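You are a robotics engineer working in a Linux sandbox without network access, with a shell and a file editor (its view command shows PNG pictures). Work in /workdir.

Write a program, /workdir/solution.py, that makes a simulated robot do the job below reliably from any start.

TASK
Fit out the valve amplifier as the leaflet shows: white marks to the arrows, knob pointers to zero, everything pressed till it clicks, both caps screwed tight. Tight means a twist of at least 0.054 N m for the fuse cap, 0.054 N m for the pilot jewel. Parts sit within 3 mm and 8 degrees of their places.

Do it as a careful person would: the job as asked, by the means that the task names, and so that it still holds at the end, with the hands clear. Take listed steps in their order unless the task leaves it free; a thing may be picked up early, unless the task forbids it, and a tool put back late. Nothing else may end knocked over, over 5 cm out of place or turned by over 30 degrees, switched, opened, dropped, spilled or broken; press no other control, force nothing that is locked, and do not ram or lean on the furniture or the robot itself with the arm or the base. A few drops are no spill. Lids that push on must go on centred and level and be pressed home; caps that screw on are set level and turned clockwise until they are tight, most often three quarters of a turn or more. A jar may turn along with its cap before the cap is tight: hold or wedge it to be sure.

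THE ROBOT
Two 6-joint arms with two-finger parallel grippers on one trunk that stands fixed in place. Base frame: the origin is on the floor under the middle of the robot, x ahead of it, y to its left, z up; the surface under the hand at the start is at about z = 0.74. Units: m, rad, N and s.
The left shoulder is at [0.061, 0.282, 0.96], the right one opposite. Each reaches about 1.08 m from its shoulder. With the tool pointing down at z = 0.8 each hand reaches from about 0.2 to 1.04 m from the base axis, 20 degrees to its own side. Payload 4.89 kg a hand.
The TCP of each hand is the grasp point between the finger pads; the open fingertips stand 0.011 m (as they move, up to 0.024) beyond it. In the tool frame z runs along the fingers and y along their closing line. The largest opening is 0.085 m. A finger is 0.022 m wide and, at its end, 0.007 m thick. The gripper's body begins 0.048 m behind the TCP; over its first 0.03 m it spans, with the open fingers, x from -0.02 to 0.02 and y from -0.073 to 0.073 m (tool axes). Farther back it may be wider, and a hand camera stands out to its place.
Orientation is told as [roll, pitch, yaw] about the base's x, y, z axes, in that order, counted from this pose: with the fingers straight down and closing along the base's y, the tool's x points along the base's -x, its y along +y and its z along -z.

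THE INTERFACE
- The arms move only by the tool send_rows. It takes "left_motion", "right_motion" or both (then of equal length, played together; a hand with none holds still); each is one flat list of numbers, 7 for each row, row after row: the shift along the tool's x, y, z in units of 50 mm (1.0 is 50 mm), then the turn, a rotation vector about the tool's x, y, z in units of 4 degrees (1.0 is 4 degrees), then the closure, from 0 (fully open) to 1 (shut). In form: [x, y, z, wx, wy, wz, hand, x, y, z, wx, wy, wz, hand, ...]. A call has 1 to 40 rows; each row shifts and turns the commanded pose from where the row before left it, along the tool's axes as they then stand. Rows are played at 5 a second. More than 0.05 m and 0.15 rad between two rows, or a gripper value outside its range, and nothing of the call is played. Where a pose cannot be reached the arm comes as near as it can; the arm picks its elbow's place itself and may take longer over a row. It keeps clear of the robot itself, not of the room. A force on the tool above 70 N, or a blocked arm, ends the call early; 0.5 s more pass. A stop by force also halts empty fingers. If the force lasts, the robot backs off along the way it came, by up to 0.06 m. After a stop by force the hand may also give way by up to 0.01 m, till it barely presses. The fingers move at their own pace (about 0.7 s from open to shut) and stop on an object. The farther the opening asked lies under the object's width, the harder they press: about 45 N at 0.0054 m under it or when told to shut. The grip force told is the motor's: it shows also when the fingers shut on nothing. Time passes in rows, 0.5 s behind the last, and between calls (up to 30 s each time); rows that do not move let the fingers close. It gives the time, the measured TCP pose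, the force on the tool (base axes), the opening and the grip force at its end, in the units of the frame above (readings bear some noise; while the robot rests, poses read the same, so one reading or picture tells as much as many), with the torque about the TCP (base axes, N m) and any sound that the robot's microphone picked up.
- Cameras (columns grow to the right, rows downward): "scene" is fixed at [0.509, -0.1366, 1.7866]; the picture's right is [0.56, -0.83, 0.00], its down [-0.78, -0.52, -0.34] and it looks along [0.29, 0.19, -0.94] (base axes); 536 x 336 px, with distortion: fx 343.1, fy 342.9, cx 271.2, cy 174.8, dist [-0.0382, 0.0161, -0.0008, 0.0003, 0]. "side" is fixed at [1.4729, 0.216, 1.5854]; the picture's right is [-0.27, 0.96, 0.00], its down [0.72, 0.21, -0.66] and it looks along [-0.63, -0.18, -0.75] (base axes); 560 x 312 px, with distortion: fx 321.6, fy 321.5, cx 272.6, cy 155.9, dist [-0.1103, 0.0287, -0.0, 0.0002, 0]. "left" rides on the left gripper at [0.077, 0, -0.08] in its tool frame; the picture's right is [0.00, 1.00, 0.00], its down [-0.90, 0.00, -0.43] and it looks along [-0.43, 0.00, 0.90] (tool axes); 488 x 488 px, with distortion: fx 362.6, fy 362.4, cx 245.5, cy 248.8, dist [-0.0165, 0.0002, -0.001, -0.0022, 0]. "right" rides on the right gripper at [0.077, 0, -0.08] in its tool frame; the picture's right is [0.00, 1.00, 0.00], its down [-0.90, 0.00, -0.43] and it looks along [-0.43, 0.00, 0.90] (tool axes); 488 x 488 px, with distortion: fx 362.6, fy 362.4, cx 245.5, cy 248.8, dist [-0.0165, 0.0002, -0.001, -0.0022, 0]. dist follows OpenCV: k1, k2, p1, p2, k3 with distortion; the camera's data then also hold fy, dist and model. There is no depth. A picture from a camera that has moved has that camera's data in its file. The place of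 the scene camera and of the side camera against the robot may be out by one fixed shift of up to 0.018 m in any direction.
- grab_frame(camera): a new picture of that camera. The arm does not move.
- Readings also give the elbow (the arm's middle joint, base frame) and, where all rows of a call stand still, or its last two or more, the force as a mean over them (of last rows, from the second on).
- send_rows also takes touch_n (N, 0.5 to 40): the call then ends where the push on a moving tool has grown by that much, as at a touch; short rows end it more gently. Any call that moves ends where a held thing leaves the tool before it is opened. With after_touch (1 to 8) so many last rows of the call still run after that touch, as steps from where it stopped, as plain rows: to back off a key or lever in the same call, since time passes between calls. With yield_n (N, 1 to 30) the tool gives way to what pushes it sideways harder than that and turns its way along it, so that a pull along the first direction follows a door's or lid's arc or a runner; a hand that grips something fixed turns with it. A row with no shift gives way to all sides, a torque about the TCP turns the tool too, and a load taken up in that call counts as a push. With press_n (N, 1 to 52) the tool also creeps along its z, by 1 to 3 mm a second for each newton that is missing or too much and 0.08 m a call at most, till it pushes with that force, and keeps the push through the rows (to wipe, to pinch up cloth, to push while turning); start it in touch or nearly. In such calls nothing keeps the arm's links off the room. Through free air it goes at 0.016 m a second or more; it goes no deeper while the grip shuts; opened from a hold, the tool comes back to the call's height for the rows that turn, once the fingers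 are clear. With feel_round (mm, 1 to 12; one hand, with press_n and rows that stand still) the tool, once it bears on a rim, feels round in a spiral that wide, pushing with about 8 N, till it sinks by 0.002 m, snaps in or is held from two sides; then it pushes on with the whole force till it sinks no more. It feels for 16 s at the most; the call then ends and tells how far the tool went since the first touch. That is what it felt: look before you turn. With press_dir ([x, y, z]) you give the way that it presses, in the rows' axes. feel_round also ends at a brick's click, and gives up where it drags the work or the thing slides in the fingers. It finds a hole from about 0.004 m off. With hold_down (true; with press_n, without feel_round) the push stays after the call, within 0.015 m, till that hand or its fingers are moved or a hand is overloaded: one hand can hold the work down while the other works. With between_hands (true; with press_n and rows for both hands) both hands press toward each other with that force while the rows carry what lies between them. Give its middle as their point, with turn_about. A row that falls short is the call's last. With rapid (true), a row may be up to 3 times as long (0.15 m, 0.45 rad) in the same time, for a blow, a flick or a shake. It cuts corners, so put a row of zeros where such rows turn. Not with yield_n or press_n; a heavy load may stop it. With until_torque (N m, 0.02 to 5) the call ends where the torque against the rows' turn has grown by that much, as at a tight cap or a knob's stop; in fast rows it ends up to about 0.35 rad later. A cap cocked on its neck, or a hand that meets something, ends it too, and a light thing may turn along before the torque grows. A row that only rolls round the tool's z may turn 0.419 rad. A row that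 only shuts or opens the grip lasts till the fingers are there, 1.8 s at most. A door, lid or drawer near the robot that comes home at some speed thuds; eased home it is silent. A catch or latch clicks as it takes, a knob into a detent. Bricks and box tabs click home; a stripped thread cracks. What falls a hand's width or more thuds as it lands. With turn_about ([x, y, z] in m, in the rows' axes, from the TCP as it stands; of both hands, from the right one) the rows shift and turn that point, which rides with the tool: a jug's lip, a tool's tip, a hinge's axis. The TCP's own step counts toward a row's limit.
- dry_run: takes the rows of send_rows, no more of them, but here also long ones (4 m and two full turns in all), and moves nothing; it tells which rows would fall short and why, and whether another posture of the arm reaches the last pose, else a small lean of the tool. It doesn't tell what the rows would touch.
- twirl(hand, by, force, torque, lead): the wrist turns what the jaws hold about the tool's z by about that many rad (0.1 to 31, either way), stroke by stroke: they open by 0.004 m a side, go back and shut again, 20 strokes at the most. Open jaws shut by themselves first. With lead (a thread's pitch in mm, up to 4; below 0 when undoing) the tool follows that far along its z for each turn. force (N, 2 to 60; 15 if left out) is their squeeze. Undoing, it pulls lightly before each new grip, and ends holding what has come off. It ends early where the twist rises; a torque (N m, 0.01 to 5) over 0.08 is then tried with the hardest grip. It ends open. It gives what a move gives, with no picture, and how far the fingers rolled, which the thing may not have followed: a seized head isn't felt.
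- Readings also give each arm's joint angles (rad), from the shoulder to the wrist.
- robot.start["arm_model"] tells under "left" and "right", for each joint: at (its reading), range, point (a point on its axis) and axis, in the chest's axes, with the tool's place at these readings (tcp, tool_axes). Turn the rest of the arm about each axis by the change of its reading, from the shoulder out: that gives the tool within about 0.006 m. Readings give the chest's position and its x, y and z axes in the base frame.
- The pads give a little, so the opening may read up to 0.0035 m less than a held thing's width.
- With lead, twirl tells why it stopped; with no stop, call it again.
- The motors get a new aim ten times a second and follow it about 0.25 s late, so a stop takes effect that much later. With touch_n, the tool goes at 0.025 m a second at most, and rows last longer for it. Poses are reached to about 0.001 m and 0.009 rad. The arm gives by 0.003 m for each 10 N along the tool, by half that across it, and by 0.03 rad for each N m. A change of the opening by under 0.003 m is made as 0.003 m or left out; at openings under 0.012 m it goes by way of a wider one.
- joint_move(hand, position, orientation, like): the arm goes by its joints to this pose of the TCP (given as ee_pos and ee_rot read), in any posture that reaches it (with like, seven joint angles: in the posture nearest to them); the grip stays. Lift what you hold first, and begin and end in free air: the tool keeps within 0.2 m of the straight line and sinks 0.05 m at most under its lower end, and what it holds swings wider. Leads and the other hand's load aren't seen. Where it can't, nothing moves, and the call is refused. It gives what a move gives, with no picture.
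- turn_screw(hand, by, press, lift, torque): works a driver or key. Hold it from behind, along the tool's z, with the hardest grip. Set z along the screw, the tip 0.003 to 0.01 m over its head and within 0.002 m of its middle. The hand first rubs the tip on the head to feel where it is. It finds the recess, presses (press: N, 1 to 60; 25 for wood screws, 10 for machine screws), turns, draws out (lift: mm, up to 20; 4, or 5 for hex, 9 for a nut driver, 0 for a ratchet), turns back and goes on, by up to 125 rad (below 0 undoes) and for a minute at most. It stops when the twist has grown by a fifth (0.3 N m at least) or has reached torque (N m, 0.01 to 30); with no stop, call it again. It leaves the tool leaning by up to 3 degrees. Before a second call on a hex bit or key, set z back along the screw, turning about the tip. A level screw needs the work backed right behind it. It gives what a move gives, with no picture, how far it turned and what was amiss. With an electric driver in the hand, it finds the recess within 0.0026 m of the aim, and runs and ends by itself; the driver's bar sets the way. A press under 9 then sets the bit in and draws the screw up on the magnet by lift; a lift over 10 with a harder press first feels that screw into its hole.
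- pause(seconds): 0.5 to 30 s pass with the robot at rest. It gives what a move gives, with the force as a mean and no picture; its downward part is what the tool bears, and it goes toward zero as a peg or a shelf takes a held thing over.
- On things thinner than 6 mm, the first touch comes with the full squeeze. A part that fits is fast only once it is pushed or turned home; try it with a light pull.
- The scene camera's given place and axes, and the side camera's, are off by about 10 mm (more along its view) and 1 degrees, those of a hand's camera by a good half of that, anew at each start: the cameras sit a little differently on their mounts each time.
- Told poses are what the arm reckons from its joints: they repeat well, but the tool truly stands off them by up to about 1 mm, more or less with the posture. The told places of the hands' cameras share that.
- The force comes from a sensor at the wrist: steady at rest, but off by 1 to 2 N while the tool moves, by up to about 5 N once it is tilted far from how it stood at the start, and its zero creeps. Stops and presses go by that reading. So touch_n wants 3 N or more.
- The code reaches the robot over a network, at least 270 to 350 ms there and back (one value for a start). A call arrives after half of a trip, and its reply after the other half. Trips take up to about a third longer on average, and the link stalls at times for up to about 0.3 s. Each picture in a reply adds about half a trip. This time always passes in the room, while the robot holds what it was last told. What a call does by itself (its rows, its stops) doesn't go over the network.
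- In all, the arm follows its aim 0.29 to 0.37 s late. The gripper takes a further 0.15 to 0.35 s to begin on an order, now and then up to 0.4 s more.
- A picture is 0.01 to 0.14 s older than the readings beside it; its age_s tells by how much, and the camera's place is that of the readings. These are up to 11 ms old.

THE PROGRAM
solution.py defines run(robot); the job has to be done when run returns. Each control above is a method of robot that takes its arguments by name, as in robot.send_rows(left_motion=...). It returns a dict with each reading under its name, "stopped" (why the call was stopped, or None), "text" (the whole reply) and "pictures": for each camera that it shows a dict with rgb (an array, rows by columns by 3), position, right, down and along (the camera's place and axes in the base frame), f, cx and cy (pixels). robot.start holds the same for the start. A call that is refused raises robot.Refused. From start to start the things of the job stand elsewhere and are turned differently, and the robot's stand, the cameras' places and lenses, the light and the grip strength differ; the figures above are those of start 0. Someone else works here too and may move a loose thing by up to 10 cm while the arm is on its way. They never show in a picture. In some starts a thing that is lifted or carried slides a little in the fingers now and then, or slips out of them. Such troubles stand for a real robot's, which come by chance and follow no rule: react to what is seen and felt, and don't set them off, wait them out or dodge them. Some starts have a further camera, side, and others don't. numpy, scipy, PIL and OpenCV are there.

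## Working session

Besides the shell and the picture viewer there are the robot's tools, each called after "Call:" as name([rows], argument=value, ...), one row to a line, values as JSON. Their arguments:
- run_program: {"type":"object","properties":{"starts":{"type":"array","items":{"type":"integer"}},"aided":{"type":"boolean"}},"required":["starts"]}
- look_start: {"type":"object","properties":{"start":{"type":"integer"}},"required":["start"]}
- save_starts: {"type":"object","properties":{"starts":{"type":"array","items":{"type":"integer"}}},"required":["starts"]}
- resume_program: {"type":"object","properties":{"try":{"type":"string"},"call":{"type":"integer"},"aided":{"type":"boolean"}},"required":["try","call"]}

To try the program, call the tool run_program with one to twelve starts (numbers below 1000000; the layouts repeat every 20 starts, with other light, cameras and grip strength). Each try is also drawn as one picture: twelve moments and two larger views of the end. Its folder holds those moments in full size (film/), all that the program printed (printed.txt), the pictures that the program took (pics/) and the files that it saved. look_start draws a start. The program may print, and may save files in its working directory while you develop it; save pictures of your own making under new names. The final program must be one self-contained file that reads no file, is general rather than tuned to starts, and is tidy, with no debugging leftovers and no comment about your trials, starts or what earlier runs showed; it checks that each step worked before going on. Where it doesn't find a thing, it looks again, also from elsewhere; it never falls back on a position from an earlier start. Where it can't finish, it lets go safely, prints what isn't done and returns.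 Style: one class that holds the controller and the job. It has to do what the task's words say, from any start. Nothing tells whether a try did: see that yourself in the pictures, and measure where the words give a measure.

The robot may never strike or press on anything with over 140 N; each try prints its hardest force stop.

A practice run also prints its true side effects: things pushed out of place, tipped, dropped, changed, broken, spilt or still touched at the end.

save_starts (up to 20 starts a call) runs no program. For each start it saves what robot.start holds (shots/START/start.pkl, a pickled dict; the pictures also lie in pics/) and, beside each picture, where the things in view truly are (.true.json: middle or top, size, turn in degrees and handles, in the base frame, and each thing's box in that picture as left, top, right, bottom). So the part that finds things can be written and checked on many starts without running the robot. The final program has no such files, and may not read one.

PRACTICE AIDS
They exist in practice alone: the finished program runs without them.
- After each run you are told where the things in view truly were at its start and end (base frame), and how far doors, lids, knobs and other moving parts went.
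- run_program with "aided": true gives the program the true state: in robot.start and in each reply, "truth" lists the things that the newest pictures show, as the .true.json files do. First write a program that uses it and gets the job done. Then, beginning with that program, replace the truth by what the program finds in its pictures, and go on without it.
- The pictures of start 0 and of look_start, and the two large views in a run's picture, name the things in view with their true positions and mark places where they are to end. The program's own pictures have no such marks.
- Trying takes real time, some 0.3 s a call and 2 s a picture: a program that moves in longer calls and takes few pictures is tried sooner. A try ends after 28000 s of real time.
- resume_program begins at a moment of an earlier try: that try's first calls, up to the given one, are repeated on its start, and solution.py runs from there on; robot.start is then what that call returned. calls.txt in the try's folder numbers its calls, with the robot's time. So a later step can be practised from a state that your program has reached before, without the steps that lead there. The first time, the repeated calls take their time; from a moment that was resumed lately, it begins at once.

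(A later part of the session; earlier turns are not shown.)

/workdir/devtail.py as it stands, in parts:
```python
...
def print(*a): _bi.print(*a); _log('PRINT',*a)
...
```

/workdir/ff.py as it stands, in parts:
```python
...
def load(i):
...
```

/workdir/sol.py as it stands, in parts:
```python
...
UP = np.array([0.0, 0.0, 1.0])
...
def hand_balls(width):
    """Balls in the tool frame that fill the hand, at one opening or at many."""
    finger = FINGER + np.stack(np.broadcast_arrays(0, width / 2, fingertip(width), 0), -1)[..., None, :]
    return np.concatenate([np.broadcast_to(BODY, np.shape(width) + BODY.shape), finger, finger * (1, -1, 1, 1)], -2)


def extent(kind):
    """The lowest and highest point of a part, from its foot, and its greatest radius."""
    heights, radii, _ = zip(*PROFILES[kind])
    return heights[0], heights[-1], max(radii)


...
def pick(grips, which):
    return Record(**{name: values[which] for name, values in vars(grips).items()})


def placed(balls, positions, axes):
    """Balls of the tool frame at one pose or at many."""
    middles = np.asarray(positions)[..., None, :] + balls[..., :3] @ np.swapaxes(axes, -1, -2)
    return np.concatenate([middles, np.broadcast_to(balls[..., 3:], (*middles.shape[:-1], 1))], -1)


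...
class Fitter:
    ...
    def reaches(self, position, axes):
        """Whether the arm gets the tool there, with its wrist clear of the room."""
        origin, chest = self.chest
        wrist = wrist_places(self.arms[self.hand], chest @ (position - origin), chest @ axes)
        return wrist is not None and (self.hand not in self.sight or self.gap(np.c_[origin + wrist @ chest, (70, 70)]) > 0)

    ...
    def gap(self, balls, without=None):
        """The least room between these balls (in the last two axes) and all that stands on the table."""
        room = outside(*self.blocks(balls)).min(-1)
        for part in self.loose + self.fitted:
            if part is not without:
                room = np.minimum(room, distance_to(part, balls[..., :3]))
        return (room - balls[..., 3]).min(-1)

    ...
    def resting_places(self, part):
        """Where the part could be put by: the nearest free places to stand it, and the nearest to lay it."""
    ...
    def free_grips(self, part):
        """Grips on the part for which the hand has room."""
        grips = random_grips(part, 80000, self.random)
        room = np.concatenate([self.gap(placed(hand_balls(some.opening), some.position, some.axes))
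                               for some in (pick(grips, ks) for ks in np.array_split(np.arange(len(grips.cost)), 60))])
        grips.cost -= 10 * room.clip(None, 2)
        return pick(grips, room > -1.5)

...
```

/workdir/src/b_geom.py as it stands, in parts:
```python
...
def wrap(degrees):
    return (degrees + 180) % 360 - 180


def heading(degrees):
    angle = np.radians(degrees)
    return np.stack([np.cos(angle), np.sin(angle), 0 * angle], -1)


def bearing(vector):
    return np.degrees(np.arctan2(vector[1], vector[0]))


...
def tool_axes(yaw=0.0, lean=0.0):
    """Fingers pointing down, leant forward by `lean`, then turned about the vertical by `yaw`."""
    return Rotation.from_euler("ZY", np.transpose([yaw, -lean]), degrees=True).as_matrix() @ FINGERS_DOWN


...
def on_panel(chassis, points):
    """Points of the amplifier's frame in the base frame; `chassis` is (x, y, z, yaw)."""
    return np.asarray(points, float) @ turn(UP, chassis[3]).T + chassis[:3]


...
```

```bash
cd /workdir && sed -n 1,345p src/e_main.py
```

```text
class Fitter:
    """Works one hand at a time. A step that goes wrong raises RuntimeError and is tried afresh."""

    def __init__(self, robot):
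        self.robot = robot
        self.reply = robot.start
        self.arms = robot.start["arm_model"]
        self.chest = 1000 * np.array(robot.start["chest position"]), np.array(robot.start["chest axes"])
        self.hand = None
        self.aim = None
        self.opening = FULL_OPENING
        self.clicked = False
        self.sight = {}       # for each hand: the amplifier's pose, the camera's seat and its colour gains
        self.loose, self.fitted = [], []
        self.stands = []      # the parts as they stood at first
        self.racks = []
        self.held = None      # the part in the hand, in the tool frame
        self.home = None      # the same part where it was taken from
        self.trail = None     # where the part that was last handled should be
        self.random = np.random.default_rng(0)

    # ------------------------------------------------------------ readings and plain moves

    def reading(self, name):
        return np.array(self.reply[f"{self.hand}_{name}"])

    def pose(self):
        axes = Rotation.from_euler("xyz", self.reading("ee_rot")).as_matrix() @ FINGERS_DOWN
        return 1000 * self.reading("ee_pos"), axes

    def width(self):
        return 1000 * float(self.reading("width"))

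    def note(self, reply):
        """Take in the robot's reply."""
        before = self.held and middle_of(self.in_hand())
        self.reply = reply
        heard = [line for line in reply["text"].splitlines() if line.startswith("heard")]
        self.clicked |= any(sound in line for line in heard for sound in ("snap", "click"))
        if self.held and self.width() < self.held.width - 3.5:
            lost, self.held, self.aim = self.in_hand(), None, self.pose()
            back = before - middle_of(lost)
            self.trail = middle_of(lost) + unit(back) * min(np.linalg.norm(back) / 2, 100)
            raise RuntimeError(f"the {lost.kind} slipped out of the fingers")

    def play(self, rows, **options):
        closure = float(np.clip(1 - self.opening / FULL_OPENING, 0, 1))
        motion = [float(value) for row in rows for value in (*row, closure)]
        self.note(self.robot.send_rows(**{f"{self.hand}_motion": motion}, **options))
        return self.reply["stopped"]

    def slide(self, position, axes=None, pace=45.0, turn_pace=8.0, **options):
        """Move in a straight line; tells why the robot stopped short, if it did."""
        start, start_axes = self.aim
        axes = start_axes if axes is None else axes
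        first, last = attitude(start_axes), attitude(axes)
        angle = np.hypot(*(last - first)[:2]) + abs(last - first)[2]
        count = int(max(np.linalg.norm(position - start) / pace, angle / turn_pace)) + 1
        way = turning(first, last, np.linspace(0, 1, count + 1))
        rows = [np.r_[(position - start) / count @ now / 50, Rotation.from_matrix(now.T @ then).as_rotvec(degrees=True) / 4]
                for now, then in zip(way, way[1:])]
        self.aim = position, axes
        for done in range(0, count, 40):
            stopped = self.play(rows[done:done + 40], **options)
            if stopped or "out of reach" in self.reply["text"]:
                self.aim = self.pose()
                return stopped or "out of reach"
        return None

    def move(self, position, axes=None, **options):
        """Move through free air, and make up for what the commanded pose has drifted."""
        axes = self.aim[1] if axes is None else axes
        for _ in range(2):
            stopped = self.slide(position, axes, **options)
            if stopped:
                raise RuntimeError(f"the {self.hand} hand was stopped: {stopped}")
            got, got_axes = self.pose()
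            if np.linalg.norm(got - position) < 1.0 and Rotation.from_matrix(got_axes.T @ axes).magnitude() < 0.01:
                return
            self.aim = got, got_axes

    def rise(self, height):
        self.move(self.aim[0] + height * UP, pace=15)

    def set_opening(self, opening):
        self.opening = opening
        self.play([np.zeros(6)])

    def press(self, force, rows=8, **options):
        """Push straight down, whatever the tool's lean."""
        down = [float(value) for value in -UP @ self.aim[1]]
        self.play([np.zeros(6)] * rows, press_n=force, press_dir=down, **options)
        self.aim = self.pose()

    # ------------------------------------------------------------ finding the way

    @property
    def chassis(self):
        return self.sight[self.hand].chassis

    @property
    def board(self):
        return self.chassis[2] - PANEL_HEIGHT

    def reaches(self, position, axes):
        """Whether the arm gets the tool there, with its wrist clear of the room."""
        origin, chest = self.chest
        wrist = wrist_places(self.arms[self.hand], chest @ (position - origin), chest @ axes)
        return wrist is not None and (self.hand not in self.sight or self.gap(np.c_[origin + wrist @ chest, (70, 70)]) > 0)

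    def blocks(self, points):
        """For each point and each fixed block: how far beside it and how far above it the point lies."""
        boxes = [(-2000, 2000, -2000, 2000, -PANEL_HEIGHT - BOARD_THICKNESS), (*BOARD, -PANEL_HEIGHT), (*CHASSIS, 0),
                 (*LEAFLET, 200), *self.racks, *[(*box, TRANSFORMER_TOP) for box in TRANSFORMERS]]
        posts = [(*at, radius, SOCKET_TOP) for radius, places in ((14.5, SOCKETS), (4, SHAFTS), (9, (FUSE_HOLDER, PILOT)))
                 for at in places]
        local = (points[..., None, :3] - self.chassis[:3]) @ turn(UP, self.chassis[3])
        (x, y, z), (x0, x1, y0, y1, top), (px, py, radius, height) = np.moveaxis(local, -1, 0), zip(*boxes), zip(*posts)
        beside = outside(np.maximum(x0 - x, x - x1), np.maximum(y0 - y, y - y1)), np.hypot(x - px, y - py) - radius
        return np.concatenate(beside, -1), z - (top + height)

    def gap(self, balls, without=None):
        """The least room between these balls (in the last two axes) and all that stands on the table."""
        room = outside(*self.blocks(balls)).min(-1)
        for part in self.loose + self.fitted:
            if part is not without:
                room = np.minimum(room, distance_to(part, balls[..., :3]))
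        return (room - balls[..., 3]).min(-1)

    def balls(self, position, axes, width=None):
        """The hand at this pose as balls: with this opening, or else as it is now, with what it holds."""
        balls = hand_balls(width or max(self.width(), self.opening))
        if self.held and not width:
            balls = np.vstack([balls, part_balls(self.held)])
        return placed(balls, position, axes)

    def travel(self, goal, goal_axes):
        """Go there by the shortest way that is in reach and keeps clear: straight, or up, across and down."""
        start, start_axes = self.aim
        ways = [[start, start, goal, goal]]
        for height in max(start[2], goal[2]) + np.arange(0, 200, 15):
            for limit in (max(start[0], goal[0]) - back for back in (0, 40, 80, 130)):
                ways.append([start, *(np.array([min(end[0], limit), end[1], height]) for end in (start, goal)), goal])
        first, last = attitude(start_axes), attitude(goal_axes)
        ends = [(end, self.gap(self.balls(end, axes))) for end, axes in ((start, start_axes), (goal, goal_axes))]
        best = None
        for way in sorted(ways, key=lambda way: np.linalg.norm(np.diff(way, axis=0), axis=1).sum()):
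            lengths = np.linalg.norm(np.diff(way, axis=0), axis=1) / 15 + (0, np.linalg.norm(last - first) / 10, 0)
            stages = np.concatenate([leg + np.linspace(0, 1, 2 + int(length)) for leg, length in enumerate(lengths)])
            places = np.column_stack([np.interp(stages, range(4), track) for track in np.transpose(way)])
            turns = np.array(turning(first, last, (stages - 1).clip(0, 1)))
            wanted = np.min([room - 1 + 0.2 * np.linalg.norm(places - end, axis=1) for end, room in ends], 0)
            lack = (np.minimum(wanted, 14) - self.gap(self.balls(places, turns))).max()
            tests = np.searchsorted(stages, (1, 2, 1.33, 1.67))
            if (not best or lack < best[0] - 2) and all(map(self.reaches, places[tests], turns[tests])):
                best = lack, way
                if lack <= 0:
                    break
        if not best or best[0] > 10:
            raise RuntimeError(f"the {self.hand} hand has no clear way to {goal.round()}")
        for corner, axes in zip(best[1][1:], (start_axes, goal_axes, goal_axes)):
            if np.linalg.norm(corner - self.aim[0]) > 0.1 or not np.allclose(axes, self.aim[1], atol=0.002):
                self.move(corner, axes)

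    def within_reach(self, position, yaw):
        """That pose with the fingers down if the hand reaches it, else one further back and leant forward."""
        for back in range(0, 400, 15):
            pose = position - (back, 0, 0), tool_axes(yaw, min(back / 3, 30))
            if self.reaches(*pose):
                return pose
        raise RuntimeError(f"the {self.hand} hand cannot get near {position.round()}")

    def park(self):
        rest = np.array([600, 400 * HANDS[self.hand], TABLE + 280]), tool_axes()
        (self.travel if self.hand in self.sight else self.move)(*rest)

    def use(self, hand):
        if hand != self.hand:
            if self.hand:
                self.park()
            self.hand = hand
            self.aim, self.opening = self.pose(), self.width()

    # ------------------------------------------------------------ looking

    def look(self):
        picture = self.robot.grab_frame(camera=self.hand)["pictures"][self.hand]
        sight = self.sight.get(self.hand)
        view = remounted(make_view(picture, sight.gain), sight.mount) if sight else make_view(picture)
        hide_fingers(view, *self.pose(), self.width())
        return view

    def rough_chassis(self):
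        """Guesses at the amplifier's pose: from the fixed cameras, then from the hand's, high over the table."""
        level, yaws = TABLE + 58, np.arange(-90, 91, 6.0)
        for camera in ("scene", "side"):
            if camera in self.robot.start["pictures"]:
                view = make_view(self.robot.grab_frame(camera=camera)["pictures"][camera])
                yield match_chassis(view, (780, 0, level), 260, yaws)[1]
        for y in (0, 150, -150):
            self.move(*self.within_reach(np.array([740, y, TABLE + 350]), 0))
            yield match_chassis(self.look(), (800, y, level), 160, yaws)[1]

    def find_amplifier(self):
        """Find the amplifier, and from its sockets and dials how this hand's camera sits."""
        side = HANDS[self.hand]
        for rough in self.rough_chassis():
            self.move(*self.within_reach(on_panel(rough, (-70, 20 * side, 230)), 0))
            views = [self.look()]
            score, chassis = match_chassis(views[0], rough[:3], 70, rough[3] + np.arange(-8, 9, 2.0))
            if score < 0.35:
                continue
            for x, y, yaw, lean in ((-20, 30, 100, 0), (-20, 120, 0, 0), (-20, 30, -100, 0), (-40, -50, 0, 15), (-95, 30, 0, 32)):
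                pose = on_panel(chassis, (x, y * side, 122 - lean * 0.7)), tool_axes(yaw * side, lean)
                if self.reaches(*pose):
                    self.move(*pose)
                    views.append(self.look())
            chassis, mount, agreeing = calibrate(views, chassis)
            if agreeing >= 6 * max(len(views), 4):
                gain = white_balance([remounted(view, mount) for view in views], chassis)
                self.sight[self.hand] = Record(chassis=chassis, mount=mount, gain=gain)
                return
        raise RuntimeError("the amplifier was not found")

    def survey(self, x, y):
        """Look over the table round (x, y) and note the parts that stand there, and their racks."""
        views, found = [], []
        for dx, dy, yaw in ((-90, 0, 0), (-10, 30, -30), (-10, -30, 30), (50, 0, 0)):
            self.travel(*self.within_reach(np.array([x + dx, y + dy, self.board + 205]), yaw))
            views.append(self.look())
        for kind, way in HANDLING.items():
            guess = Record(kind=kind, foot=np.array([x, y, self.board + way.level]), axis=UP, sunk=way.sunk, mark=None)
            found += search_part([guess], views, (210, 140), 3 + sum(step[0] == kind for step in STEPS))
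        for part in sorted(found, key=lambda part: -part.score):
            if part.score > 0.15 and part.kind in self.missing() \
                    and self.gap(np.array([(*(part.foot + 20 * UP), 0)])) > 0.7 * extent(part.kind)[2]:
                self.loose.append(self.with_mark(part, views))
                self.stands.append(moved(part))
        self.racks = []
        for stand in self.stands:
            way = HANDLING[stand.kind]
            x, y, _ = (stand.foot - self.chassis[:3]) @ turn(UP, self.chassis[3])
            if half := 22 if way.level else 14 if way.sunk else 0:
                self.racks.append((x - half, x + half, y - 35, y + 35, way.level + way.sunk - PANEL_HEIGHT))

    def with_mark(self, part, views):
        return moved(part, mark=read_mark(part, views) if part.kind in MARKS else None)

    def missing(self):
        """The kinds of which not all parts are accounted for."""
        return list(Counter(step[0] for step in STEPS) - Counter(part.kind for part in self.loose + self.fitted))

    def forget(self, part):
        self.loose = [other for other in self.loose if other is not part]
        self.trail = middle_of(part)

    def look_round(self, point, distance):
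        """Views of the point from all sides that the hand can get to."""
        views = []
        for yaw, leans in ((0, (25, 35)), *[(yaw, (0, 15, 30)) for yaw in (60, 120, 0, -60, -120)]):
            poses = [(point - axes @ (CAMERA_AT + (distance + further) * CAMERA_LOOKS), axes)
                     for lean in leans for axes in [turn([0, 1, 0], -lean) @ tool_axes(yaw)] for further in (0, 40, 80)]
            for pose in poses:
                if self.gap(self.balls(*pose, FULL_OPENING)) > 15 and self.reaches(*pose):
                    self.travel(*pose)
                    if self.opening < FULL_OPENING:
                        self.set_opening(FULL_OPENING)
                    views.append(self.look())
                    break
        return views

    def hide_known(self, views, seat):
        """Strike the known parts out of the views; those that have gone from their places are forgotten."""
        for part in self.loose + self.fitted:
            facing = [view for view in views if sample(view.free, project(view, middle_of(part)[None]))[0] > 0.5]
            fit = fit_part(part, facing, np.eye(3)) if len(facing) > 2 else None
            if fit and fit.score < 0.09 and any(part is other for other in self.loose):
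                self.loose = [other for other in self.loose if other is not part]
            elif np.linalg.norm((part.foot - seat.foot)[:2]) > 10:
                for view in views:
                    hide_part(view, fit if fit and fit.score > 0.09 else part)

    def locate(self, kind, views, point, reach, count):
        """The likeliest poses of a part that may lie any way within `reach` of the point."""
        _, high, radius = extent(kind)
        spreads = np.array([(1, 1, 1), (1, 1, 1), (1, 1, 0.1), (1, 1, 0.1), (0.05, 0.05, 1)])
        axes = unit(self.random.normal(size=(count, 3)) * spreads[np.arange(count) % len(spreads)])
        middles = point + self.random.uniform(-reach, reach, (count, 3))
        for batch in np.array_split(middles, 40):
            beside, above = self.blocks(batch)
            batch[:, 2] -= np.where(beside < 0, above, np.inf).min(1)
        middles[:, 2] += abs(axes[:, 2]) * high / 2 + np.hypot(*axes.T[:2]) * radius + self.random.uniform(-14, 18, count)

        def possible(poses):
            room = self.gap(np.c_[poses[:, :3], np.zeros(len(poses))][:, None])
            return (room > 0.6 * radius - 3) & (room < high / 2 + 15)

        return search_fallen(kind, np.hstack([middles, axes]), views, possible)

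    def examine(self, part, seat):
        """A close look at a part from all sides: its best pose, upright if that fits about as well."""
        views = self.look_round(middle_of(part), 200)
        if len(views) < 2:
            return moved(part, score=0)
        self.hide_known(views, seat)
        fits = [fit_freely(part, views), *self.locate(part.kind, views, middle_of(part), 30, 60000)]
        best = max(fits, key=lambda fit: fit.score)
        if abs(best.axis[2]) > 0.85:
            half = extent(part.kind)[1] / 2
            straight = [fit_part(moved(best, foot=middle_of(best) - half * axis, axis=axis), views, 2 * np.eye(3))
                        for axis in (UP, -UP)]
            best = max(zip((1, 1.2, 1.12), [best] + straight), key=lambda pair: pair[0] * pair[1].score)[1]
        return self.with_mark(best, views)

    def search(self, point, seat):
        """Look round the point for all missing parts, however they lie."""
        self.use(self.hand_for(point))
        point = np.r_[point[:2], self.board + 30]
        views = self.look_round(point, 300)
        self.hide_known(views, seat)
        for kind in self.missing() if len(views) > 1 else ():
            leads = self.locate(kind, views, point, 170, 400000)
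            leads += [fit_part(moved(place, kind=kind), views, np.diag([1, 1, 3]))
                      for place in self.stands + [seat] if place.kind == kind]
            leads, found = sorted(leads, key=lambda lead: -lead.score), []
            for lead in leads:
                new = all(np.linalg.norm(middle_of(lead) - middle_of(other)) > 25 for other in found + self.loose)
                if new and lead.score > 0.12 and len(found) < 3 and all(other.score < 0.25 for other in found):
                    found.append(self.examine(lead, seat))
            best = max(found, key=lambda part: part.score, default=None)
            if best and best.score > 0.17:
                self.loose.append(best)
                for view in views:
                    hide_part(view, best)

    def find(self, seat):
        """The nearest loose part for this seat. Missing parts are sought first, from where one was last."""
        if self.trail is not None:
            areas = [on_panel(self.chassis, (x, y, 0)) for x in (-110, 90) for y in range(-500, 501, 250)]
            for area in [self.trail] + sorted(areas, key=lambda area: np.linalg.norm(area - self.trail)):
                if self.missing():
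                    self.search(area, seat)
            self.trail = None
```

```bash
cd /workdir && sed -n 346,680p src/e_main.py
```

```text
        parts = [part for part in self.loose if part.kind == seat.kind]
        if not parts:
            raise LookupError(f"no {seat.kind} was found")
        return min(parts, key=lambda part: np.linalg.norm(part.foot - seat.foot))

    def hand_for(self, place):
        return "left" if place[1] > self.chassis[1] else "right"

    # ------------------------------------------------------------ taking a part

    def in_hand(self):
        position, axes = self.pose()
        return carried(self.held, axes, position)

    def holding_at(self, place):
        """The tool's pose that has the held part like `place`, its mark included."""
        rotation = turn(swing(place.tool @ self.held.axis, place.axis), 1) @ place.tool
        if self.held.mark is not None and place.mark is not None:
            rotation = turn(UP, bearing(place.mark) - bearing(rotation @ self.held.mark)) @ rotation
        return place.foot - rotation @ self.held.foot, rotation

    def plan_fitting(self, part, seat):
        """A grip on an upright part with which it can go straight into its seat, or None."""
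        way = HANDLING[part.kind]
        if part.axis[2] < 0.995 or (part.mark is None) != (seat.mark is None):
            return None
        change = 0 if part.mark is None else wrap(bearing(seat.mark) - bearing(part.mark))
        options = []
        for lean in way.lean + np.array([0, 5, 10, 20]):
            for yaw in np.arange(-130, 131, 10):
                end_yaw = 0 if part.mark is None else wrap(yaw + change)
                ends = [(part.foot + way.grip * UP, tool_axes(yaw, lean)),
                        (seat.foot + way.grip * UP, tool_axes(end_yaw, lean))]
                room = min(self.gap(self.balls(*ends[0], way.width + 14), part),
                           self.gap(self.balls(*ends[1], way.width + 8), part) + 3)
                if room > 0 and abs(end_yaw) <= 50:
                    options.append((2 * lean + abs(end_yaw) + 0.3 * abs(yaw) + 15 * max(2.5 - room, 0), ends))
        for _, ends in sorted(options, key=lambda option: option[0]):
            if all(self.reaches(position + lift * UP, axes) for position, axes in ends for lift in (0, 55)):
                return Record(position=ends[0][0], axes=ends[0][1], width=way.width, opening=way.width + 14,
                              place=moved(seat, tool=ends[1][1]))
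        return None

    def resting_places(self, part):
        """Where the part could be put by: the nearest free places to stand it, and the nearest to lay it."""
        way, (_, high, radius) = HANDLING[part.kind], extent(part.kind)
        spots = [on_panel(self.chassis, (-155, y, -PANEL_HEIGHT)) for y in range(-350, 351, 50)]
        holes = [stand.foot for stand in self.stands
                 if HANDLING[stand.kind].level == way.level and (way.level or stand.kind == part.kind)]

        def free(places, room):
            places = [place for place in places
                      if all(distance_to(other, place + 10 * UP) > room for other in self.loose if other is not part)]
            return sorted(places, key=lambda place: np.linalg.norm(place - part.foot))[:4]

        standing = free(holes, radius) if way.level or way.sunk else free(spots, 50)
        return [(foot, UP) for foot in standing] + [(spot + radius * UP - high / 2 * axis, axis)
                                                    for spot in free(spots, 70)[:2] for axis in heading((125, -125))]

    def free_grips(self, part):
        """Grips on the part for which the hand has room."""
        grips = random_grips(part, 80000, self.random)
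        room = np.concatenate([self.gap(placed(hand_balls(some.opening), some.position, some.axes))
                               for some in (pick(grips, ks) for ks in np.array_split(np.arange(len(grips.cost)), 60))])
        grips.cost -= 10 * room.clip(None, 2)
        return pick(grips, room > -1.5)

    def plan_moving(self, part, seat):
        """A grip, and a place where it leaves the part handier for fitting; None if there are none."""
        grips, places, count = self.free_grips(part), np.array(self.resting_places(part)), 100000
        if not len(grips.cost) or not len(places):
            return None
        grips = pick(grips, self.random.integers(len(grips.cost), size=count))
        feet, axes = places[self.random.integers(len(places), size=count)].transpose(1, 0, 2)
        flat = axes[:, 2] < 0.5
        tip = self.random.choice((90, -90), count) * flat
        yaw = np.where(flat, wrap(bearing(axes.T) + 90 + tip), self.random.uniform(-140, 140, count))
        lean = wrap(bearing(-(part.axis @ grips.axes).T[::-2]) - tip)
        tools = tool_axes(yaw, lean)
        turns = tools @ grips.axes.transpose(0, 2, 1)
        positions = feet + np.einsum("nij,nj->ni", turns, grips.position - part.foot)
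        costs = grips.cost + 170 * flat + lean ** 2 / 80 + 0.1 * (abs(yaw) + np.linalg.norm(feet - part.foot, axis=1))
        if seat.mark is not None:
            hidden = UP if abs(part.axis[2]) < 0.7 else seat.mark
            marks = turns @ (-hidden if part.mark is None else part.mark)
            costs += 0.6 * np.where(flat, 0, abs(wrap(bearing(marks.T) - bearing(seat.mark))))
        order = np.flatnonzero(abs(lean) < 60)
        for batch in np.array_split(order[np.argsort(costs[order])], 100):
            room = self.gap(placed(hand_balls(grips.width[batch] + 8), positions[batch], tools[batch]), part)
            ranks = np.argsort(costs[batch] - 4 * room.clip(None, 6))
            for k in batch[ranks[room[ranks] > -1]][:12]:
                ends = (grips.position[k], grips.axes[k]), (positions[k], tools[k])
                if all(self.reaches(position + lift * UP, tool) for position, tool in ends for lift in (0, 60)):
                    sunk = HANDLING[part.kind].sunk * (not flat[k])
                    return moved(pick(grips, k), place=moved(part, foot=feet[k], axis=axes[k], mark=None, sunk=sunk, tool=tools[k]))
        return None

    def check(self, part, slack):
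        """The part as the hand's camera now shows it."""
        views = [self.look()]
        fit = self.with_mark(fit_part(part, views, np.diag([slack, slack, 0.3])), views)
        if fit.score < 0.08 or np.linalg.norm(fit.foot - part.foot) > 3 * slack:
            self.forget(part)
            raise RuntimeError(f"the {part.kind} is no longer where it was")
        return moved(fit, mark=part.mark if fit.mark is None else fit.mark)

    def take(self, part, plan):
        """Grip a part as planned and lift it, with a look from over it and one with the fingers round it."""
        back = unit(UP - plan.axes[2, 1] * plan.axes[:, 1])
        top = max(part.foot[2], part.foot[2] + extent(part.kind)[1] * part.axis[2])
        above = max(top + 32 - plan.position[2], 35) * back
        self.travel(plan.position + above, plan.axes)
        self.set_opening(plan.opening)
        seen = self.check(part, 2.5)
        position = plan.position + seen.foot - part.foot
        vars(part).update(foot=seen.foot, mark=seen.mark)
        self.move(position + above)
        if self.slide(position, pace=10, touch_n=6) and (self.aim[0] - position) @ back > 3:
            self.forget(part)
            raise RuntimeError(f"the fingers met something on their way to the {part.kind}")
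        self.check(part, 1.5)
        self.forget(part)
        self.set_opening(0)
        if not -4 < self.width() - plan.width < 7:
            raise RuntimeError(f"the fingers did not close on the {part.kind}")
        position, axes = self.pose()
        self.home = moved(part, tool=axes)
        self.held = moved(carried(part, axes.T, -position @ axes), sunk=-99, width=self.width())
        self.held.foot[1] = 0
        self.rise(25)

    def inspect(self):
        """See how the part sits in the fingers, as it may have slid or tilted."""
        position, axes = self.pose()
        views = [self.look()]
        part = self.in_hand()
        sight = unit(middle_of(part) - views[0].origin)
        across = np.cross(axes[:, 1], sight)
        slid = fit_part(part, views, [2 * across, 0.3 * axes[:, 1]])
        tilted = fit_part(part, views, [2 * across, 1.5 * axes[:, 1], 1.5 * sight], 3 * crosswise(part.axis))
        fit = self.with_mark(tilted if MARKS.get(part.kind) is STRIPE and tilted.score > 1.3 * slid.score else slid, views)
        if fit.score > 0.05:
            fit.mark = part.mark if fit.mark is None else fit.mark
            self.held = carried(fit, axes.T, -position @ axes)

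    def release(self):
        """Take the push off, open the fingers and draw them up over the part; gives the part as it was left."""
        self.press(1, rows=4)
        part, self.held = self.in_hand(), None
        self.trail = middle_of(part)
        self.set_opening(part.width + 8)
        self.rise(max(part.foot[2] + extent(part.kind)[1] * part.axis[2] + 32 - self.aim[0][2], 30))
        return part

    # ------------------------------------------------------------ fitting a part

    def hover(self, place):
        """Bring the held part just over its place, looking until it hangs true."""
        lifts = np.arange(place.sunk + 7, 120)
        column = np.array([[(*(place.foot + lift * UP), 0)] for lift in lifts])
        lift = lifts[np.argmax(self.gap(column) > 6)] - extent(place.kind)[0]
        over = moved(place, foot=place.foot + lift * UP)
        self.travel(*self.holding_at(over))
        for _ in range(3):
            self.inspect()
            position, axes = self.holding_at(over)
            change = np.linalg.norm(position - self.aim[0]) + 30 * Rotation.from_matrix(axes.T @ self.aim[1]).magnitude()
            self.move(position, axes)
            if change < 2.5:
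                break

    def height_over(self, place):
        return self.in_hand().foot[2] - place.foot[2]

    def lower(self, place):
        """Lower the held part until it touches."""
        self.slide(self.aim[0] - (self.height_over(place) + 3) * UP, pace=2.5, touch_n=3)

    def set_down(self, place):
        """Put the held part by, feeling for the hole if it rests on the rim; gives the part as it was left."""
        for _ in range(3):
            self.hover(place)
            self.lower(place)
            if self.height_over(place) > 4 and place.axis[2] > 0.995:
                self.press(6, feel_round=4)
                self.lower(place)
            if self.height_over(place) < 4 or place.axis[2] < 0.995:
                break
            self.rise(15)
        return moved(self.release(), sunk=place.sunk)

    def insert(self, seat):
        """Press the held part home: till it clicks or, the fuse, down to the holder's floor."""
        kind = seat.kind

        def home():
            return self.clicked or kind == "fuse" and self.height_over(seat) < 2.5

        for reach in (3, 3, 4, 4):
            self.hover(seat)
            self.clicked = False
            self.lower(seat)
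            if self.height_over(seat) > 4.5:
                self.press(HANDLING[kind].push, feel_round=reach)
            for more in (0, 4, 7):
                if not home() and self.height_over(seat) < 9:
                    self.press(HANDLING[kind].push + more)
            if home():
                self.release()
                return
            self.press(1, rows=4)
            self.rise(15)
        raise RuntimeError(f"the {kind} would not go home")

    def screw_on(self, seat):
        """Set the held cap on its thread and turn it until it is tight."""
        for _ in range(4):
            self.hover(seat)
            self.lower(seat)
            self.press(HANDLING[seat.kind].push, feel_round=2)
            if self.height_over(seat) < 4.5:
                break
            self.rise(15)
        else:
            raise RuntimeError(f"the {seat.kind} would not sit on its thread")
        self.press(3, rows=4)
        self.held = None
        for _ in range(5):
            self.note(self.robot.twirl(hand=self.hand, by=8, force=15, torque=0.07, lead=1.5))
            self.aim, self.opening = self.pose(), self.width()
            if self.reply["stopped"] and self.tighten():
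                self.rise(35)
                return
        raise RuntimeError(f"the {seat.kind} would not tighten")

    def twist(self):
        """The mean torque on the hand about the vertical, in N m."""
        self.note(self.robot.pause(seconds=1))
        return self.reading("torque")[2]

    def tighten(self):
        """Turn the cap between the fingers on, a little at a time; tells whether it bore the twist."""
        self.move(self.aim[0], tool_axes(40))
        free, opening = self.twist(), self.opening
        self.set_opening(0)
        for _ in range(20):
            self.slide(self.aim[0], turn(UP, -4) @ self.aim[1], turn_pace=1)
            if tight := self.twist() - free > 2 * TIGHT:
                break
        self.set_opening(opening)
        return tight

    def confirm(self, seat):
        """See that the part stands in its seat with its mark the right way; if not, it counts as loose."""
        views = [self.look()]
        part = self.with_mark(fit_part(seat, views, np.diag([0.7, 0.7, 0.3]), crosswise(UP)), views)
        if part.score < 0.05:
            raise RuntimeError(f"the {seat.kind} is not in its seat")
        if part.mark is not None and abs(wrap(bearing(part.mark) - bearing(seat.mark))) > 4.5:
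            self.loose.append(part)
            raise RuntimeError(f"the mark of the {seat.kind} points the wrong way")
        return part

    def fit(self, kind, place, height):
        """One step of the leaflet. A part that lies awkwardly is first put by in a handier way."""
        def seat():
            mark = heading(self.chassis[3] + (ZERO if "knob" in kind else ARROW)) if kind in MARKS else None
            return Record(kind=kind, foot=on_panel(self.chassis, (*place, height)), axis=UP, sunk=0, mark=mark)

        for _ in range(6):
            part = self.find(seat())
            self.use(self.hand_for(part.foot))
            if plan := self.plan_fitting(part, seat()):
                self.take(part, plan)
                (self.screw_on if kind in CAPS else self.insert)(plan.place)
                self.fitted.append(self.confirm(seat()))
                return
            if not (plan := self.plan_moving(part, seat())):
                self.use("left" if self.hand == "right" else "right")
                plan = self.plan_moving(part, seat())
            if not plan:
                self.forget(part)
                break
            self.take(part, plan)
            part = self.examine(self.set_down(plan.place), seat())
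            if part.score > 0.17:
                self.loose.append(part)
        raise RuntimeError(f"no grip on the {kind} would do")

    def let_go(self):
        """Put back what is held and draw the hand clear."""
        if self.held:
            self.set_down(moved(self.home, mark=None))
        else:
            self.set_opening(max(self.opening, self.width() + 8))
            self.rise(40)

    def persist(self, action, *arguments):
        """Do something, and try it afresh after each setback."""
        for _ in range(4):
            try:
                return action(*arguments)
            except RuntimeError as setback:
                print(f"Setback: {setback}.")
                self.let_go()
        raise RuntimeError("too many setbacks")

    def work(self):
        try:
            for hand in HANDS:
                self.use(hand)
            for hand in ("right", "left"):
                self.use(hand)
                self.find_amplifier()
                self.survey(*on_panel(self.chassis, (-30, 320 * HANDS[hand], 0))[:2])
            self.trail = self.chassis[:3]
            for step in STEPS:
                self.persist(self.fit, *step)
            print("The amplifier is fitted out.")
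        except (RuntimeError, LookupError, self.robot.Refused) as reason:
            print(f"Stopped: {reason}. Not fitted:", ", ".join(step[0] for step in STEPS[len(self.fitted):]))
        try:
            self.park()
        except RuntimeError as reason:
            print(f"The hand could not be parked: {reason}.")


def run(robot):
    Fitter(robot).work()
```

```bash
cd /workdir && cat build.sh devtail.py inject.py fake2.py sl.sh ff.py
```

```text
#!/bin/bash
cd /workdir; cat src/[a-z]_*.py > sol.py
case "$1" in
 dev) cat sol.py devtail.py $2 > solution.py;;
 final) cp sol.py solution.py;;
esac


# ======== development wrapper (not part of the final program)
import pickle as _pickle, time as _time, traceback as _tb, builtins as _bi
_LOG=open('log.txt','w')
def _log(*a): _bi.print(*a,file=_LOG); _LOG.flush()
def print(*a): _bi.print(*a); _log('PRINT',*a)
np.set_printoptions(precision=1,suppress=True,linewidth=250)
_REC=[]
class _Proxy:
    def __init__(s,r): s._r=r; s.start=r.start; s.Refused=r.Refused; s.n=0
    def __getattr__(s,name):
        def call(**k):
            r=getattr(s._r,name)(**k); s.n+=1; _REC.append((name,k,r))
            h=_F.hand
            if name=='grab_frame': _log(f'  {s.n} look {k["camera"]}'); return r
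            opt={a:b for a,b in k.items() if 'motion' not in a and a not in('press_dir','hand')}
            txt=[l.replace('; the commanded pose is now the measured one','')[:110] for l in r['text'].split('\n') if not l.startswith(('left_','right_','chest','clock','left joints','right joints'))]
            if h+'_ee_pos' in r: _log(f"  {s.n} t={r['clock']:.0f} {h[0]} {name[:5]}{len(k.get(h+'_motion',[]))//7} {opt or ''} p={np.array(r[h+'_ee_pos'])*1000} r={np.degrees(r[h+'_ee_rot'])} F={np.array(r[h+'_wrist_force'])} Tz={r[h+'_torque'][2]} w={r[h+'_width']*1000:.1f} {txt or ''}")
            return r
        return call
def _d(p):
    if isinstance(p,Record) and hasattr(p,'kind'): return f"<{p.kind} {p.foot} ax{p.axis*100} m{'-' if p.mark is None else round(float(bearing(p.mark)),1)} s{getattr(p,'score',0):.2f}>"
    return '' if isinstance(p,(list,dict,Record)) else str(p).replace('\n','')
def _true(p):
    T=[r['truth'] for n,k,r in _REC[-3:] if n=='grab_frame' and 'truth' in r]
    if not T: return ''
    lo,hi,_=extent(p.kind); c=p.foot+p.axis*(lo+hi)/2
    t=min(T[-1],key=lambda t:np.linalg.norm(np.array(t['centre'])*1000-c)+99*(p.kind.split()[-1][:4] not in t['name']),default=None)
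    return f"TRUE {t['name'][:9]} d{np.array(t['centre'])*1000-c} mark {wrap(t['yaw']+(240 if 'knob' in p.kind else 270))} tilt {t['tilt']}" if t else ''
def _wrap(name):
    f=getattr(Fitter,name)
    def g(self,*a,**k):
        t=_time.process_time()
        if name not in('inspect','check','travel','locate','plan_fitting'): _log(name.upper(),*map(_d,a))
        r=f(self,*a,**k)
        if name=='inspect': p=self.in_hand(); _log('INSPECT',_d(p),'tool',self.held.foot,_true(p))
        if name=='confirm': _log('CONFIRMED',_d(r),r.foot-a[0].foot,_true(r))
        if name in('check','examine'): _log(name.upper()+'ED',_d(r),_true(r))
        if name=='locate': [_log('   lead',_d(p),_true(p)) for p in r[:3]]
        if name=='search': _log('   missing',self.missing())
        if name.startswith('plan') and r and (name=='plan_moving'): _log('   plan',r.position,attitude(r.axes),'w%.0f'%r.width,_d(r.place),attitude(r.place.tool))
        if name.startswith('plan') and not r: _log('   no plan')
        if name=='survey': [_log('   loose',_d(p)) for p in self.loose]
        if name=='find_amplifier': _log('   ',self.chassis.round(2).tolist(),self.sight[self.hand].mount,self.sight[self.hand].gain)
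        if _time.process_time()-t>3 and name!='fit': _log(f'   ({name} cpu {_time.process_time()-t:.0f})')
        return r
    setattr(Fitter,name,g)
for _n in ('fit','take','inspect','check','survey','find_amplifier','hover','release','let_go','travel','set_down','confirm','tighten','search','examine','locate','plan_moving','plan_fitting'):
    if hasattr(Fitter,_n): _wrap(_n)
def run(robot):
    global _F
    _F=Fitter(_Proxy(robot))
    try: _F.work()
    except Exception: _log(_tb.format_exc()); _bi.print(_tb.format_exc()[-600:])
    finally:
        _log('cpu',_time.process_time())
        _pickle.dump((robot.start,_REC),open('rec.pkl','wb'))

# ---- dev: let go of chosen parts on their way
_ARMED=[None]
def _seed(F): return int(abs(np.sum(F.robot.start['pictures']['scene']['rgb'],dtype=np.int64)))
_play=Fitter.play
def _play2(self,rows,**o):
    if _ARMED[0] is not None and self.held and not o:
        c=np.cumsum([50*np.linalg.norm(r[:3]) for r in rows])
        if c[-1]<_ARMED[0]: _ARMED[0]-=c[-1]
        else:
            k=int(np.argmax(c>=_ARMED[0])); _ARMED[0]=None; _log('INJECT',k,len(rows))
            rows=list(rows[:k+4]); rows+=[np.zeros(6)]*(k+7-len(rows)); op=1-(self.held.width+7)/85
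            motion=[float(v) for i,row in enumerate(rows) for v in (*row,op if k<=i else 1.0)]
            self.robot.send_rows(**{f'{self.hand}_motion':motion})
            r=self.robot.send_rows(**{f'{self.hand}_motion':[0.]*6+[1.]}); self.note(r); return r['stopped']
    return _play(self,rows,**o)
Fitter.play=_play2
_persist=Fitter.persist; _RNG=[]
def _persist2(F,action,*step):
    if not _RNG: _RNG.append(np.random.default_rng(_seed(F))); _RNG.append(set(_RNG[0].choice(20,_NDROPS,replace=False))); _RNG.append(0)
    rng,drops,i=_RNG; _RNG[2]+=1
    _ARMED[0]=(rng.uniform(10,100) if rng.random()<0.6 else rng.uniform(100,330)) if i in drops else None
    return _persist(F,action,*step)
Fitter.persist=_persist2
_NDROPS=5
from ff import *
G=pickle.load(open('fall/G.pkl','rb'))
for i in eval(sys.argv[1]):
    if i not in G: continue
    d=load(i); F=d.F; t=time.time(); p=moved(G[i],sunk=0,mark=None); F.loose=F.loose+[p]
    if p.axis[2]>0.99: p.axis=UP
    step=next(s for s in STEPS if s[0]==p.kind); seat=Record(kind=p.kind,foot=on_panel(F.chassis,(*step[1],step[2])),axis=UP,sunk=0,mark=heading(180.) if p.kind in MARKS else None)
    out=[]
    for k in range(4):
        F.hand=F.hand_for(p.foot)
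        if F.plan_fitting(p,seat): out.append('FIT'); break
        r=F.plan_moving(p,seat)
        if not r: F.hand='left' if F.hand=='right' else 'right'; r=F.plan_moving(p,seat); out.append('other')
        if not r: out.append('NONE'); break
        held=carried(moved(p,mark=-seat.mark if p.mark is None and seat.mark is not None else p.mark),r.axes.T,-r.position@r.axes)
        F.loose=[q for q in F.loose if q is not p]; p=moved(r.place,mark=None if held.mark is None else r.place.tool@held.mark); F.loose.append(p)
        out.append(f"{np.int32(attitude(r.axes))}>{np.int32(attitude(r.place.tool))}{'U' if p.axis[2]>.9 else 'L'}w{r.width:.0f}".replace('  ',' '))
    print(i,p.kind[:7],d.truth['tilt'],np.int32(middle_of(G[i])),*out,'%.0fs'%(time.time()-t),flush=True)
#!/bin/bash
# short log
sed -E 's/stopped in row ([0-9]+) \((left|right) hand\): /STOP\1 /; s/the force on the tool changed by as much as was asked[^]]*/touch/; s/the (left|right) tool went since the first touch/went/; s/it sank and bears again, or is held from two sides/sank/; s/ +/ /g; s/\[ /[/g; s/send_//; s/press_n/pn/; s/feel_round/fr/; s/touch_n/tn/' | grep -v "^ [0-9]* look" | cut -c1-${1:-210}
from rv import *
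import sys,time
def load(i):
    d=pickle.load(open(f'fall/{i}.pkl','rb'))
    for v in d.views: v.image=np.float32(v.image); v.free=np.float32(v.free); v.maps={}
    st=pickle.load(open('shots/1/start.pkl','rb'))
    F=Fitter(Record(start=st)); F.hand=d.hand; F.sight={h:Record(chassis=d.chassis) for h in HANDS}
    F.loose=[Record(kind=k,foot=np.array(f,float),axis=UP,sunk=HANDLING[k].sunk,mark=None) for k,*f in TRUE]
    F.stands=[moved(p,foot=p.foot+(0,0,d.chassis[2]-797.6)) for p in F.loose]
    for stand in F.stands:
        way = HANDLING[stand.kind]; x, y, _ = (stand.foot - F.chassis[:3]) @ turn(UP, F.chassis[3])
        if half := 22 if way.level else 14 if way.sunk else 0: F.racks.append((x - half, x + half, y - 35, y + 35, way.level + way.sunk - PANEL_HEIGHT))
    F.loose=d.loose; F.fitted=d.fitted; d.F=F
    return d
```

```bash
cd /workdir && ./build.sh && export OMP_NUM_THREADS=1 && python fake2.py "[10,46,25,15,45]"; cat rv.py | head -30
```

```text
10 power v 92 [884  24 814] [ -7 -14 79]>[ 2  1 -54]Lw30 [ 24 -16 127]>[ -8 -5 -54]Lw30 [ 26 -10 -51]>[-12 -8 125]Lw30 [ 26 -10 -51]>[-12 -8 125]Lw30 51s
46 power v 90 [874 -13 815] [ 4 -11 104]>[ 0  0 -55]Lw30 [ 29 -7 -50]>[ 15 -11 -125]Lw30 [-22 -21 53]>[  4  -3 -125]Lw30 [-26 -14 51]>[ 10  -7 -125]Lw30 42s
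25 input t 90 [825 -74 828] [ -9  5 -103]>[ 8 -6 54]Lw34 [ -7  -3 -125]>[ 3 -2 55]Lw34 [ 0 0 54]>[ 0  0 125]Lw34 [ 8 -5 -54]>[ -2 -2 125]Lw34 38s
15 power v 89 [856 222 777] other NONE 32s
45 bulb 87 [805 231 753] other NONE 38s
# views from rec.pkl of dev runs
from dv import *
@functools.lru_cache(1)
def rec(run,s): return pickle.load(open(f'runs/{run}_start{s}/rec.pkl','rb'))
def sights(run,s):
    import re
    out=[]
    for l in open(f'runs/{run}_start{s}/log.txt'):
        m=re.match(r'\s+\[([-\d\., ]+)\] \[([-\d\. ]+)\] \[([-\d\. ]+)\]',l)
        if m: out.append(Record(chassis=np.array(m[1].split(','),float),mount=np.array(m[2].split(),float),gain=np.array(m[3].split(),float)))
    return out
@functools.lru_cache(40)
def calib(run,s):
    import os
    f=f'runs/{run}_start{s}/sight.pkl'
    if os.path.exists(f): return pickle.load(open(f,'rb'))
    st,R=rec(run,s); out={}
    # numbers of the looks in FIND_AMPLIFIER
    cur=None; groups=[]
    for l in open(f'runs/{run}_start{s}/log.txt'):
        if l.startswith('FIND_AMP'): cur=[]; groups.append(cur)
        elif l.startswith(('SURVEY','FIT')): cur=None
        elif cur is not None and (' look left' in l or ' look right' in l): cur.append(int(l.split()[0]))
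    for g,sg in zip(groups,sights(run,s)):
        vs=[rview(run,s,n,raw=True) for n in g]; h=vs[0].hand
        ch,mount,_=calibrate(vs,sg.chassis)
        out[h]=Record(chassis=ch,mount=mount,gain=white_balance([remounted(v,mount) for v in vs],ch))
    pickle.dump(out,open(f,'wb')); return out
def rview(run,s,n,raw=False):
    st,R=rec(run,s); name,k,r=R[n-1]; h=k['camera']
```

```bash
cd /workdir && export OMP_NUM_THREADS=1 && cat > t26.py <<'E'
from ff import *
for i,kind in ((10,'power valve'),(25,'input transformer')):
  for ang in (125,-125,-55):
    d=load(i); F=d.F; _,high,radius=extent(kind); axis=heading(float(ang))
    spot=on_panel(F.chassis,(-155,50,-49)); p=Record(kind=kind,foot=spot+radius*UP-high/2*axis,axis=axis,sunk=0,mark=None)
    F.loose=F.loose+[p]; F.hand='left'
    t=time.time(); grips=F.free_grips(p); print(kind,ang,len(grips.cost),time.time()-t)
    places=[q for q in F.resting_places(p) if q[1][2]>.5]; print([q[0].round() for q in places])
    lean = wrap(bearing(-(p.axis @ grips.axes).T[::-2]))
    h=(grips.position-p.foot)@p.axis
    ok=abs(lean)<60
    print(' lean ok',ok.sum(),'heights',np.histogram(h[ok],np.arange(-10,130,10))[0],'minlean',np.sort(abs(lean))[:3])
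    g=pick(grips,ok); lean=lean[ok]
    for foot,_ in places:
        res=[]
        for yaw in range(-140,141,20):
            tools=tool_axes(np.full(len(lean),yaw),lean); turns=tools@g.axes.transpose(0,2,1)
            pos=foot+np.einsum("nij,nj->ni", turns, g.position - p.foot)
            room=F.gap(placed(hand_balls(g.width + 8), pos, tools), p)
            ks=np.flatnonzero(room>-1)[:6]
            res.append(f"{(room>-1).sum()}/{sum(F.reaches(g.position[k],g.axes[k]) for k in ks)}/{sum(F.reaches(pos[k],tools[k]) for k in ks)}")
        print('  ',foot.round(),*res)
E
python t26.py
```

```text
power valve 125 28423 7.515990734100342
[array([925., 265., 763.]), array([925., 335., 763.])]
 lean ok 2754 heights [  9  78 202 196 344 386 352 398 375 339  74   0   0] minlean [28.14 28.27 28.27]
   [925. 265. 763.] 104/4/0 1359/1/0 277/6/0 277/6/0 482/1/5 456/0/6 1081/0/6 1041/0/6 351/0/6 153/0/6 1361/4/2 869/6/5 869/6/0 1331/5/0 869/6/0
   [925. 335. 763.] 1333/4/0 1418/4/0 1305/3/0 1305/3/3 658/4/2 190/0/6 634/0/6 1218/0/6 1204/0/6 473/3/3 1059/1/5 499/6/2 499/6/0 693/3/0 240/6/0
power valve -125 28406 6.896571636199951
[array([925., 265., 763.]), array([925., 335., 763.])]
 lean ok 2840 heights [ 10  74 238 184 371 389 369 371 420 336  75   0   0] minlean [28.07 28.27 28.34]
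   [925. 265. 763.] 123/5/0 1430/1/0 304/5/0 302/5/1 520/1/5 505/0/6 1139/0/6 1098/0/6 371/0/6 150/0/6 1347/6/0 891/6/5 891/6/0 1331/6/0 895/6/0
   [925. 335. 763.] 1334/6/0 1432/6/0 1334/5/0 1334/5/1 691/3/3 183/0/6 664/0/6 1260/0/6 1250/0/6 503/2/4 1108/1/5 531/6/1 531/6/0 788/1/0 255/6/0
power valve -55 32894 6.87688684463501
[array([925., 265., 763.]), array([925., 335., 763.])]
 lean ok 823 heights [ 27 152 161  69 100  99  75  59  63  15   0   0   0] minlean [29.35 29.85 30.41]
   [925. 265. 763.] 0/0/0 455/6/0 2/0/0 2/0/2 30/3/6 66/3/6 332/5/6 324/6/6 25/2/6 2/0/2 14/0/3 0/0/0 0/0/0 12/0/0 3/0/0
   [925. 335. 763.] 28/3/0 29/3/0 92/5/0 92/5/6 26/3/6 14/2/6 182/5/6 422/6/6 415/6/6 27/2/6 167/5/6 0/0/0 0/0/0 70/3/0 0/0/0
input transformer 125 32720 7.2942774295806885
[array([925., 265., 765.]), array([840., 335., 765.]), array([925., 335., 765.]), array([925., 405., 765.])]
 lean ok 2919 heights [ 86 320 534 591 570 561 233  14   0   0   0   0   0] minlean [28.14 28.27 28.48]
   [925. 265. 765.] 5/0/0 958/0/0 720/0/0 720/0/6 109/0/6 420/0/6 615/0/6 614/0/6 114/0/6 5/0/5 913/6/0 911/6/5 911/6/0 902/6/0 307/6/0
   [840. 335. 765.] 351/3/0 406/3/0 1154/3/0 1054/2/6 397/3/3 351/3/3 992/2/4 1222/1/5 1119/3/3 351/3/3 359/3/4 745/4/6 745/4/0 307/3/0 351/3/0
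   [925. 335. 765.] 1683/3/0 1699/2/0 1267/1/0 1268/1/5 1069/1/5 30/0/6 872/0/6 920/0/6 872/0/6 941/6/0 1220/4/2 911/6/3 912/6/0 1174/4/0 706/6/0
   [925. 405. 765.] 1287/2/0 1877/3/0 1726/3/0 1730/3/3 1264/1/5 420/0/6 615/0/6 614/0/6 1526/3/3 1331/3/3 1020/6/0 1631/3/3 1631/3/0 1286/4/0 311/6/0
input transformer -125 32644 7.272402286529541
[array([840., 335., 765.]), array([925., 265., 765.]), array([925., 335., 765.]), array([925., 405., 765.])]
 lean ok 3010 heights [ 78 362 577 593 583 574 228   5   0   0   0   0   0] minlean [28.15 28.27 28.34]
   [840. 335. 765.] 331/3/0 410/3/0 1200/3/0 1092/2/6 399/3/5 331/3/3 994/2/4 1254/2/4 1111/5/1 331/3/3 380/3/5 779/4/6 779/4/0 325/4/0 331/3/0
   [925. 265. 765.] 7/0/0 962/0/0 719/0/0 719/0/6 125/0/6 431/0/6 636/0/6 607/0/6 143/0/6 9/0/6 916/6/0 914/6/5 914/6/0 911/6/0 362/6/0
   [925. 335. 765.] 1716/4/0 1725/6/0 1318/2/0 1319/2/4 1078/2/4 31/0/6 855/0/6 924/0/6 855/0/6 945/6/0 1224/6/0 914/6/2 914/6/0 1226/6/0 727/6/0
   [925. 405. 765.] 1351/2/0 1889/6/0 1748/5/0 1753/5/2 1297/2/4 431/0/6 637/0/6 607/0/6 1550/6/0 1345/6/0 1039/6/0 1633/6/1 1633/6/0 1321/6/0 365/6/0
input transformer -55 34596 7.3516457080841064
[array([840., 335., 765.]), array([925., 265., 765.]), array([925., 335., 765.]), array([925., 405., 765.])]
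 lean ok 697 heights [ 51 143 155 132 101  83  27   0   0   0   0   0   0] minlean [31.15 31.43 31.79]
   [840. 335. 765.] 31/3/0 31/3/0 142/4/0 142/4/6 31/3/6 31/3/6 167/5/6 296/6/6 132/5/6 31/3/6 18/2/6 19/1/6 19/1/0 0/0/0 31/3/0
   [925. 265. 765.] 0/0/0 311/6/0 189/5/0 189/5/6 3/0/3 63/4/6 128/4/6 146/4/6 1/0/1 0/0/0 4/0/0 4/0/0 4/0/0 1/0/0 0/0/0
   [925. 335. 765.] 330/6/0 312/6/0 325/6/0 325/6/6 221/5/6 2/0/2 257/5/6 287/5/6 257/5/6 6/0/2 29/2/4 4/0/0 4/0/0 47/3/0 0/0/0
   [925. 405. 765.] 330/6/0 331/5/0 330/6/0 330/6/6 330/6/6 63/4/6 128/4/6 146/4/6 132/3/5 67/3/5 7/0/3 193/4/5 193/4/0 50/3/0 0/0/0
```

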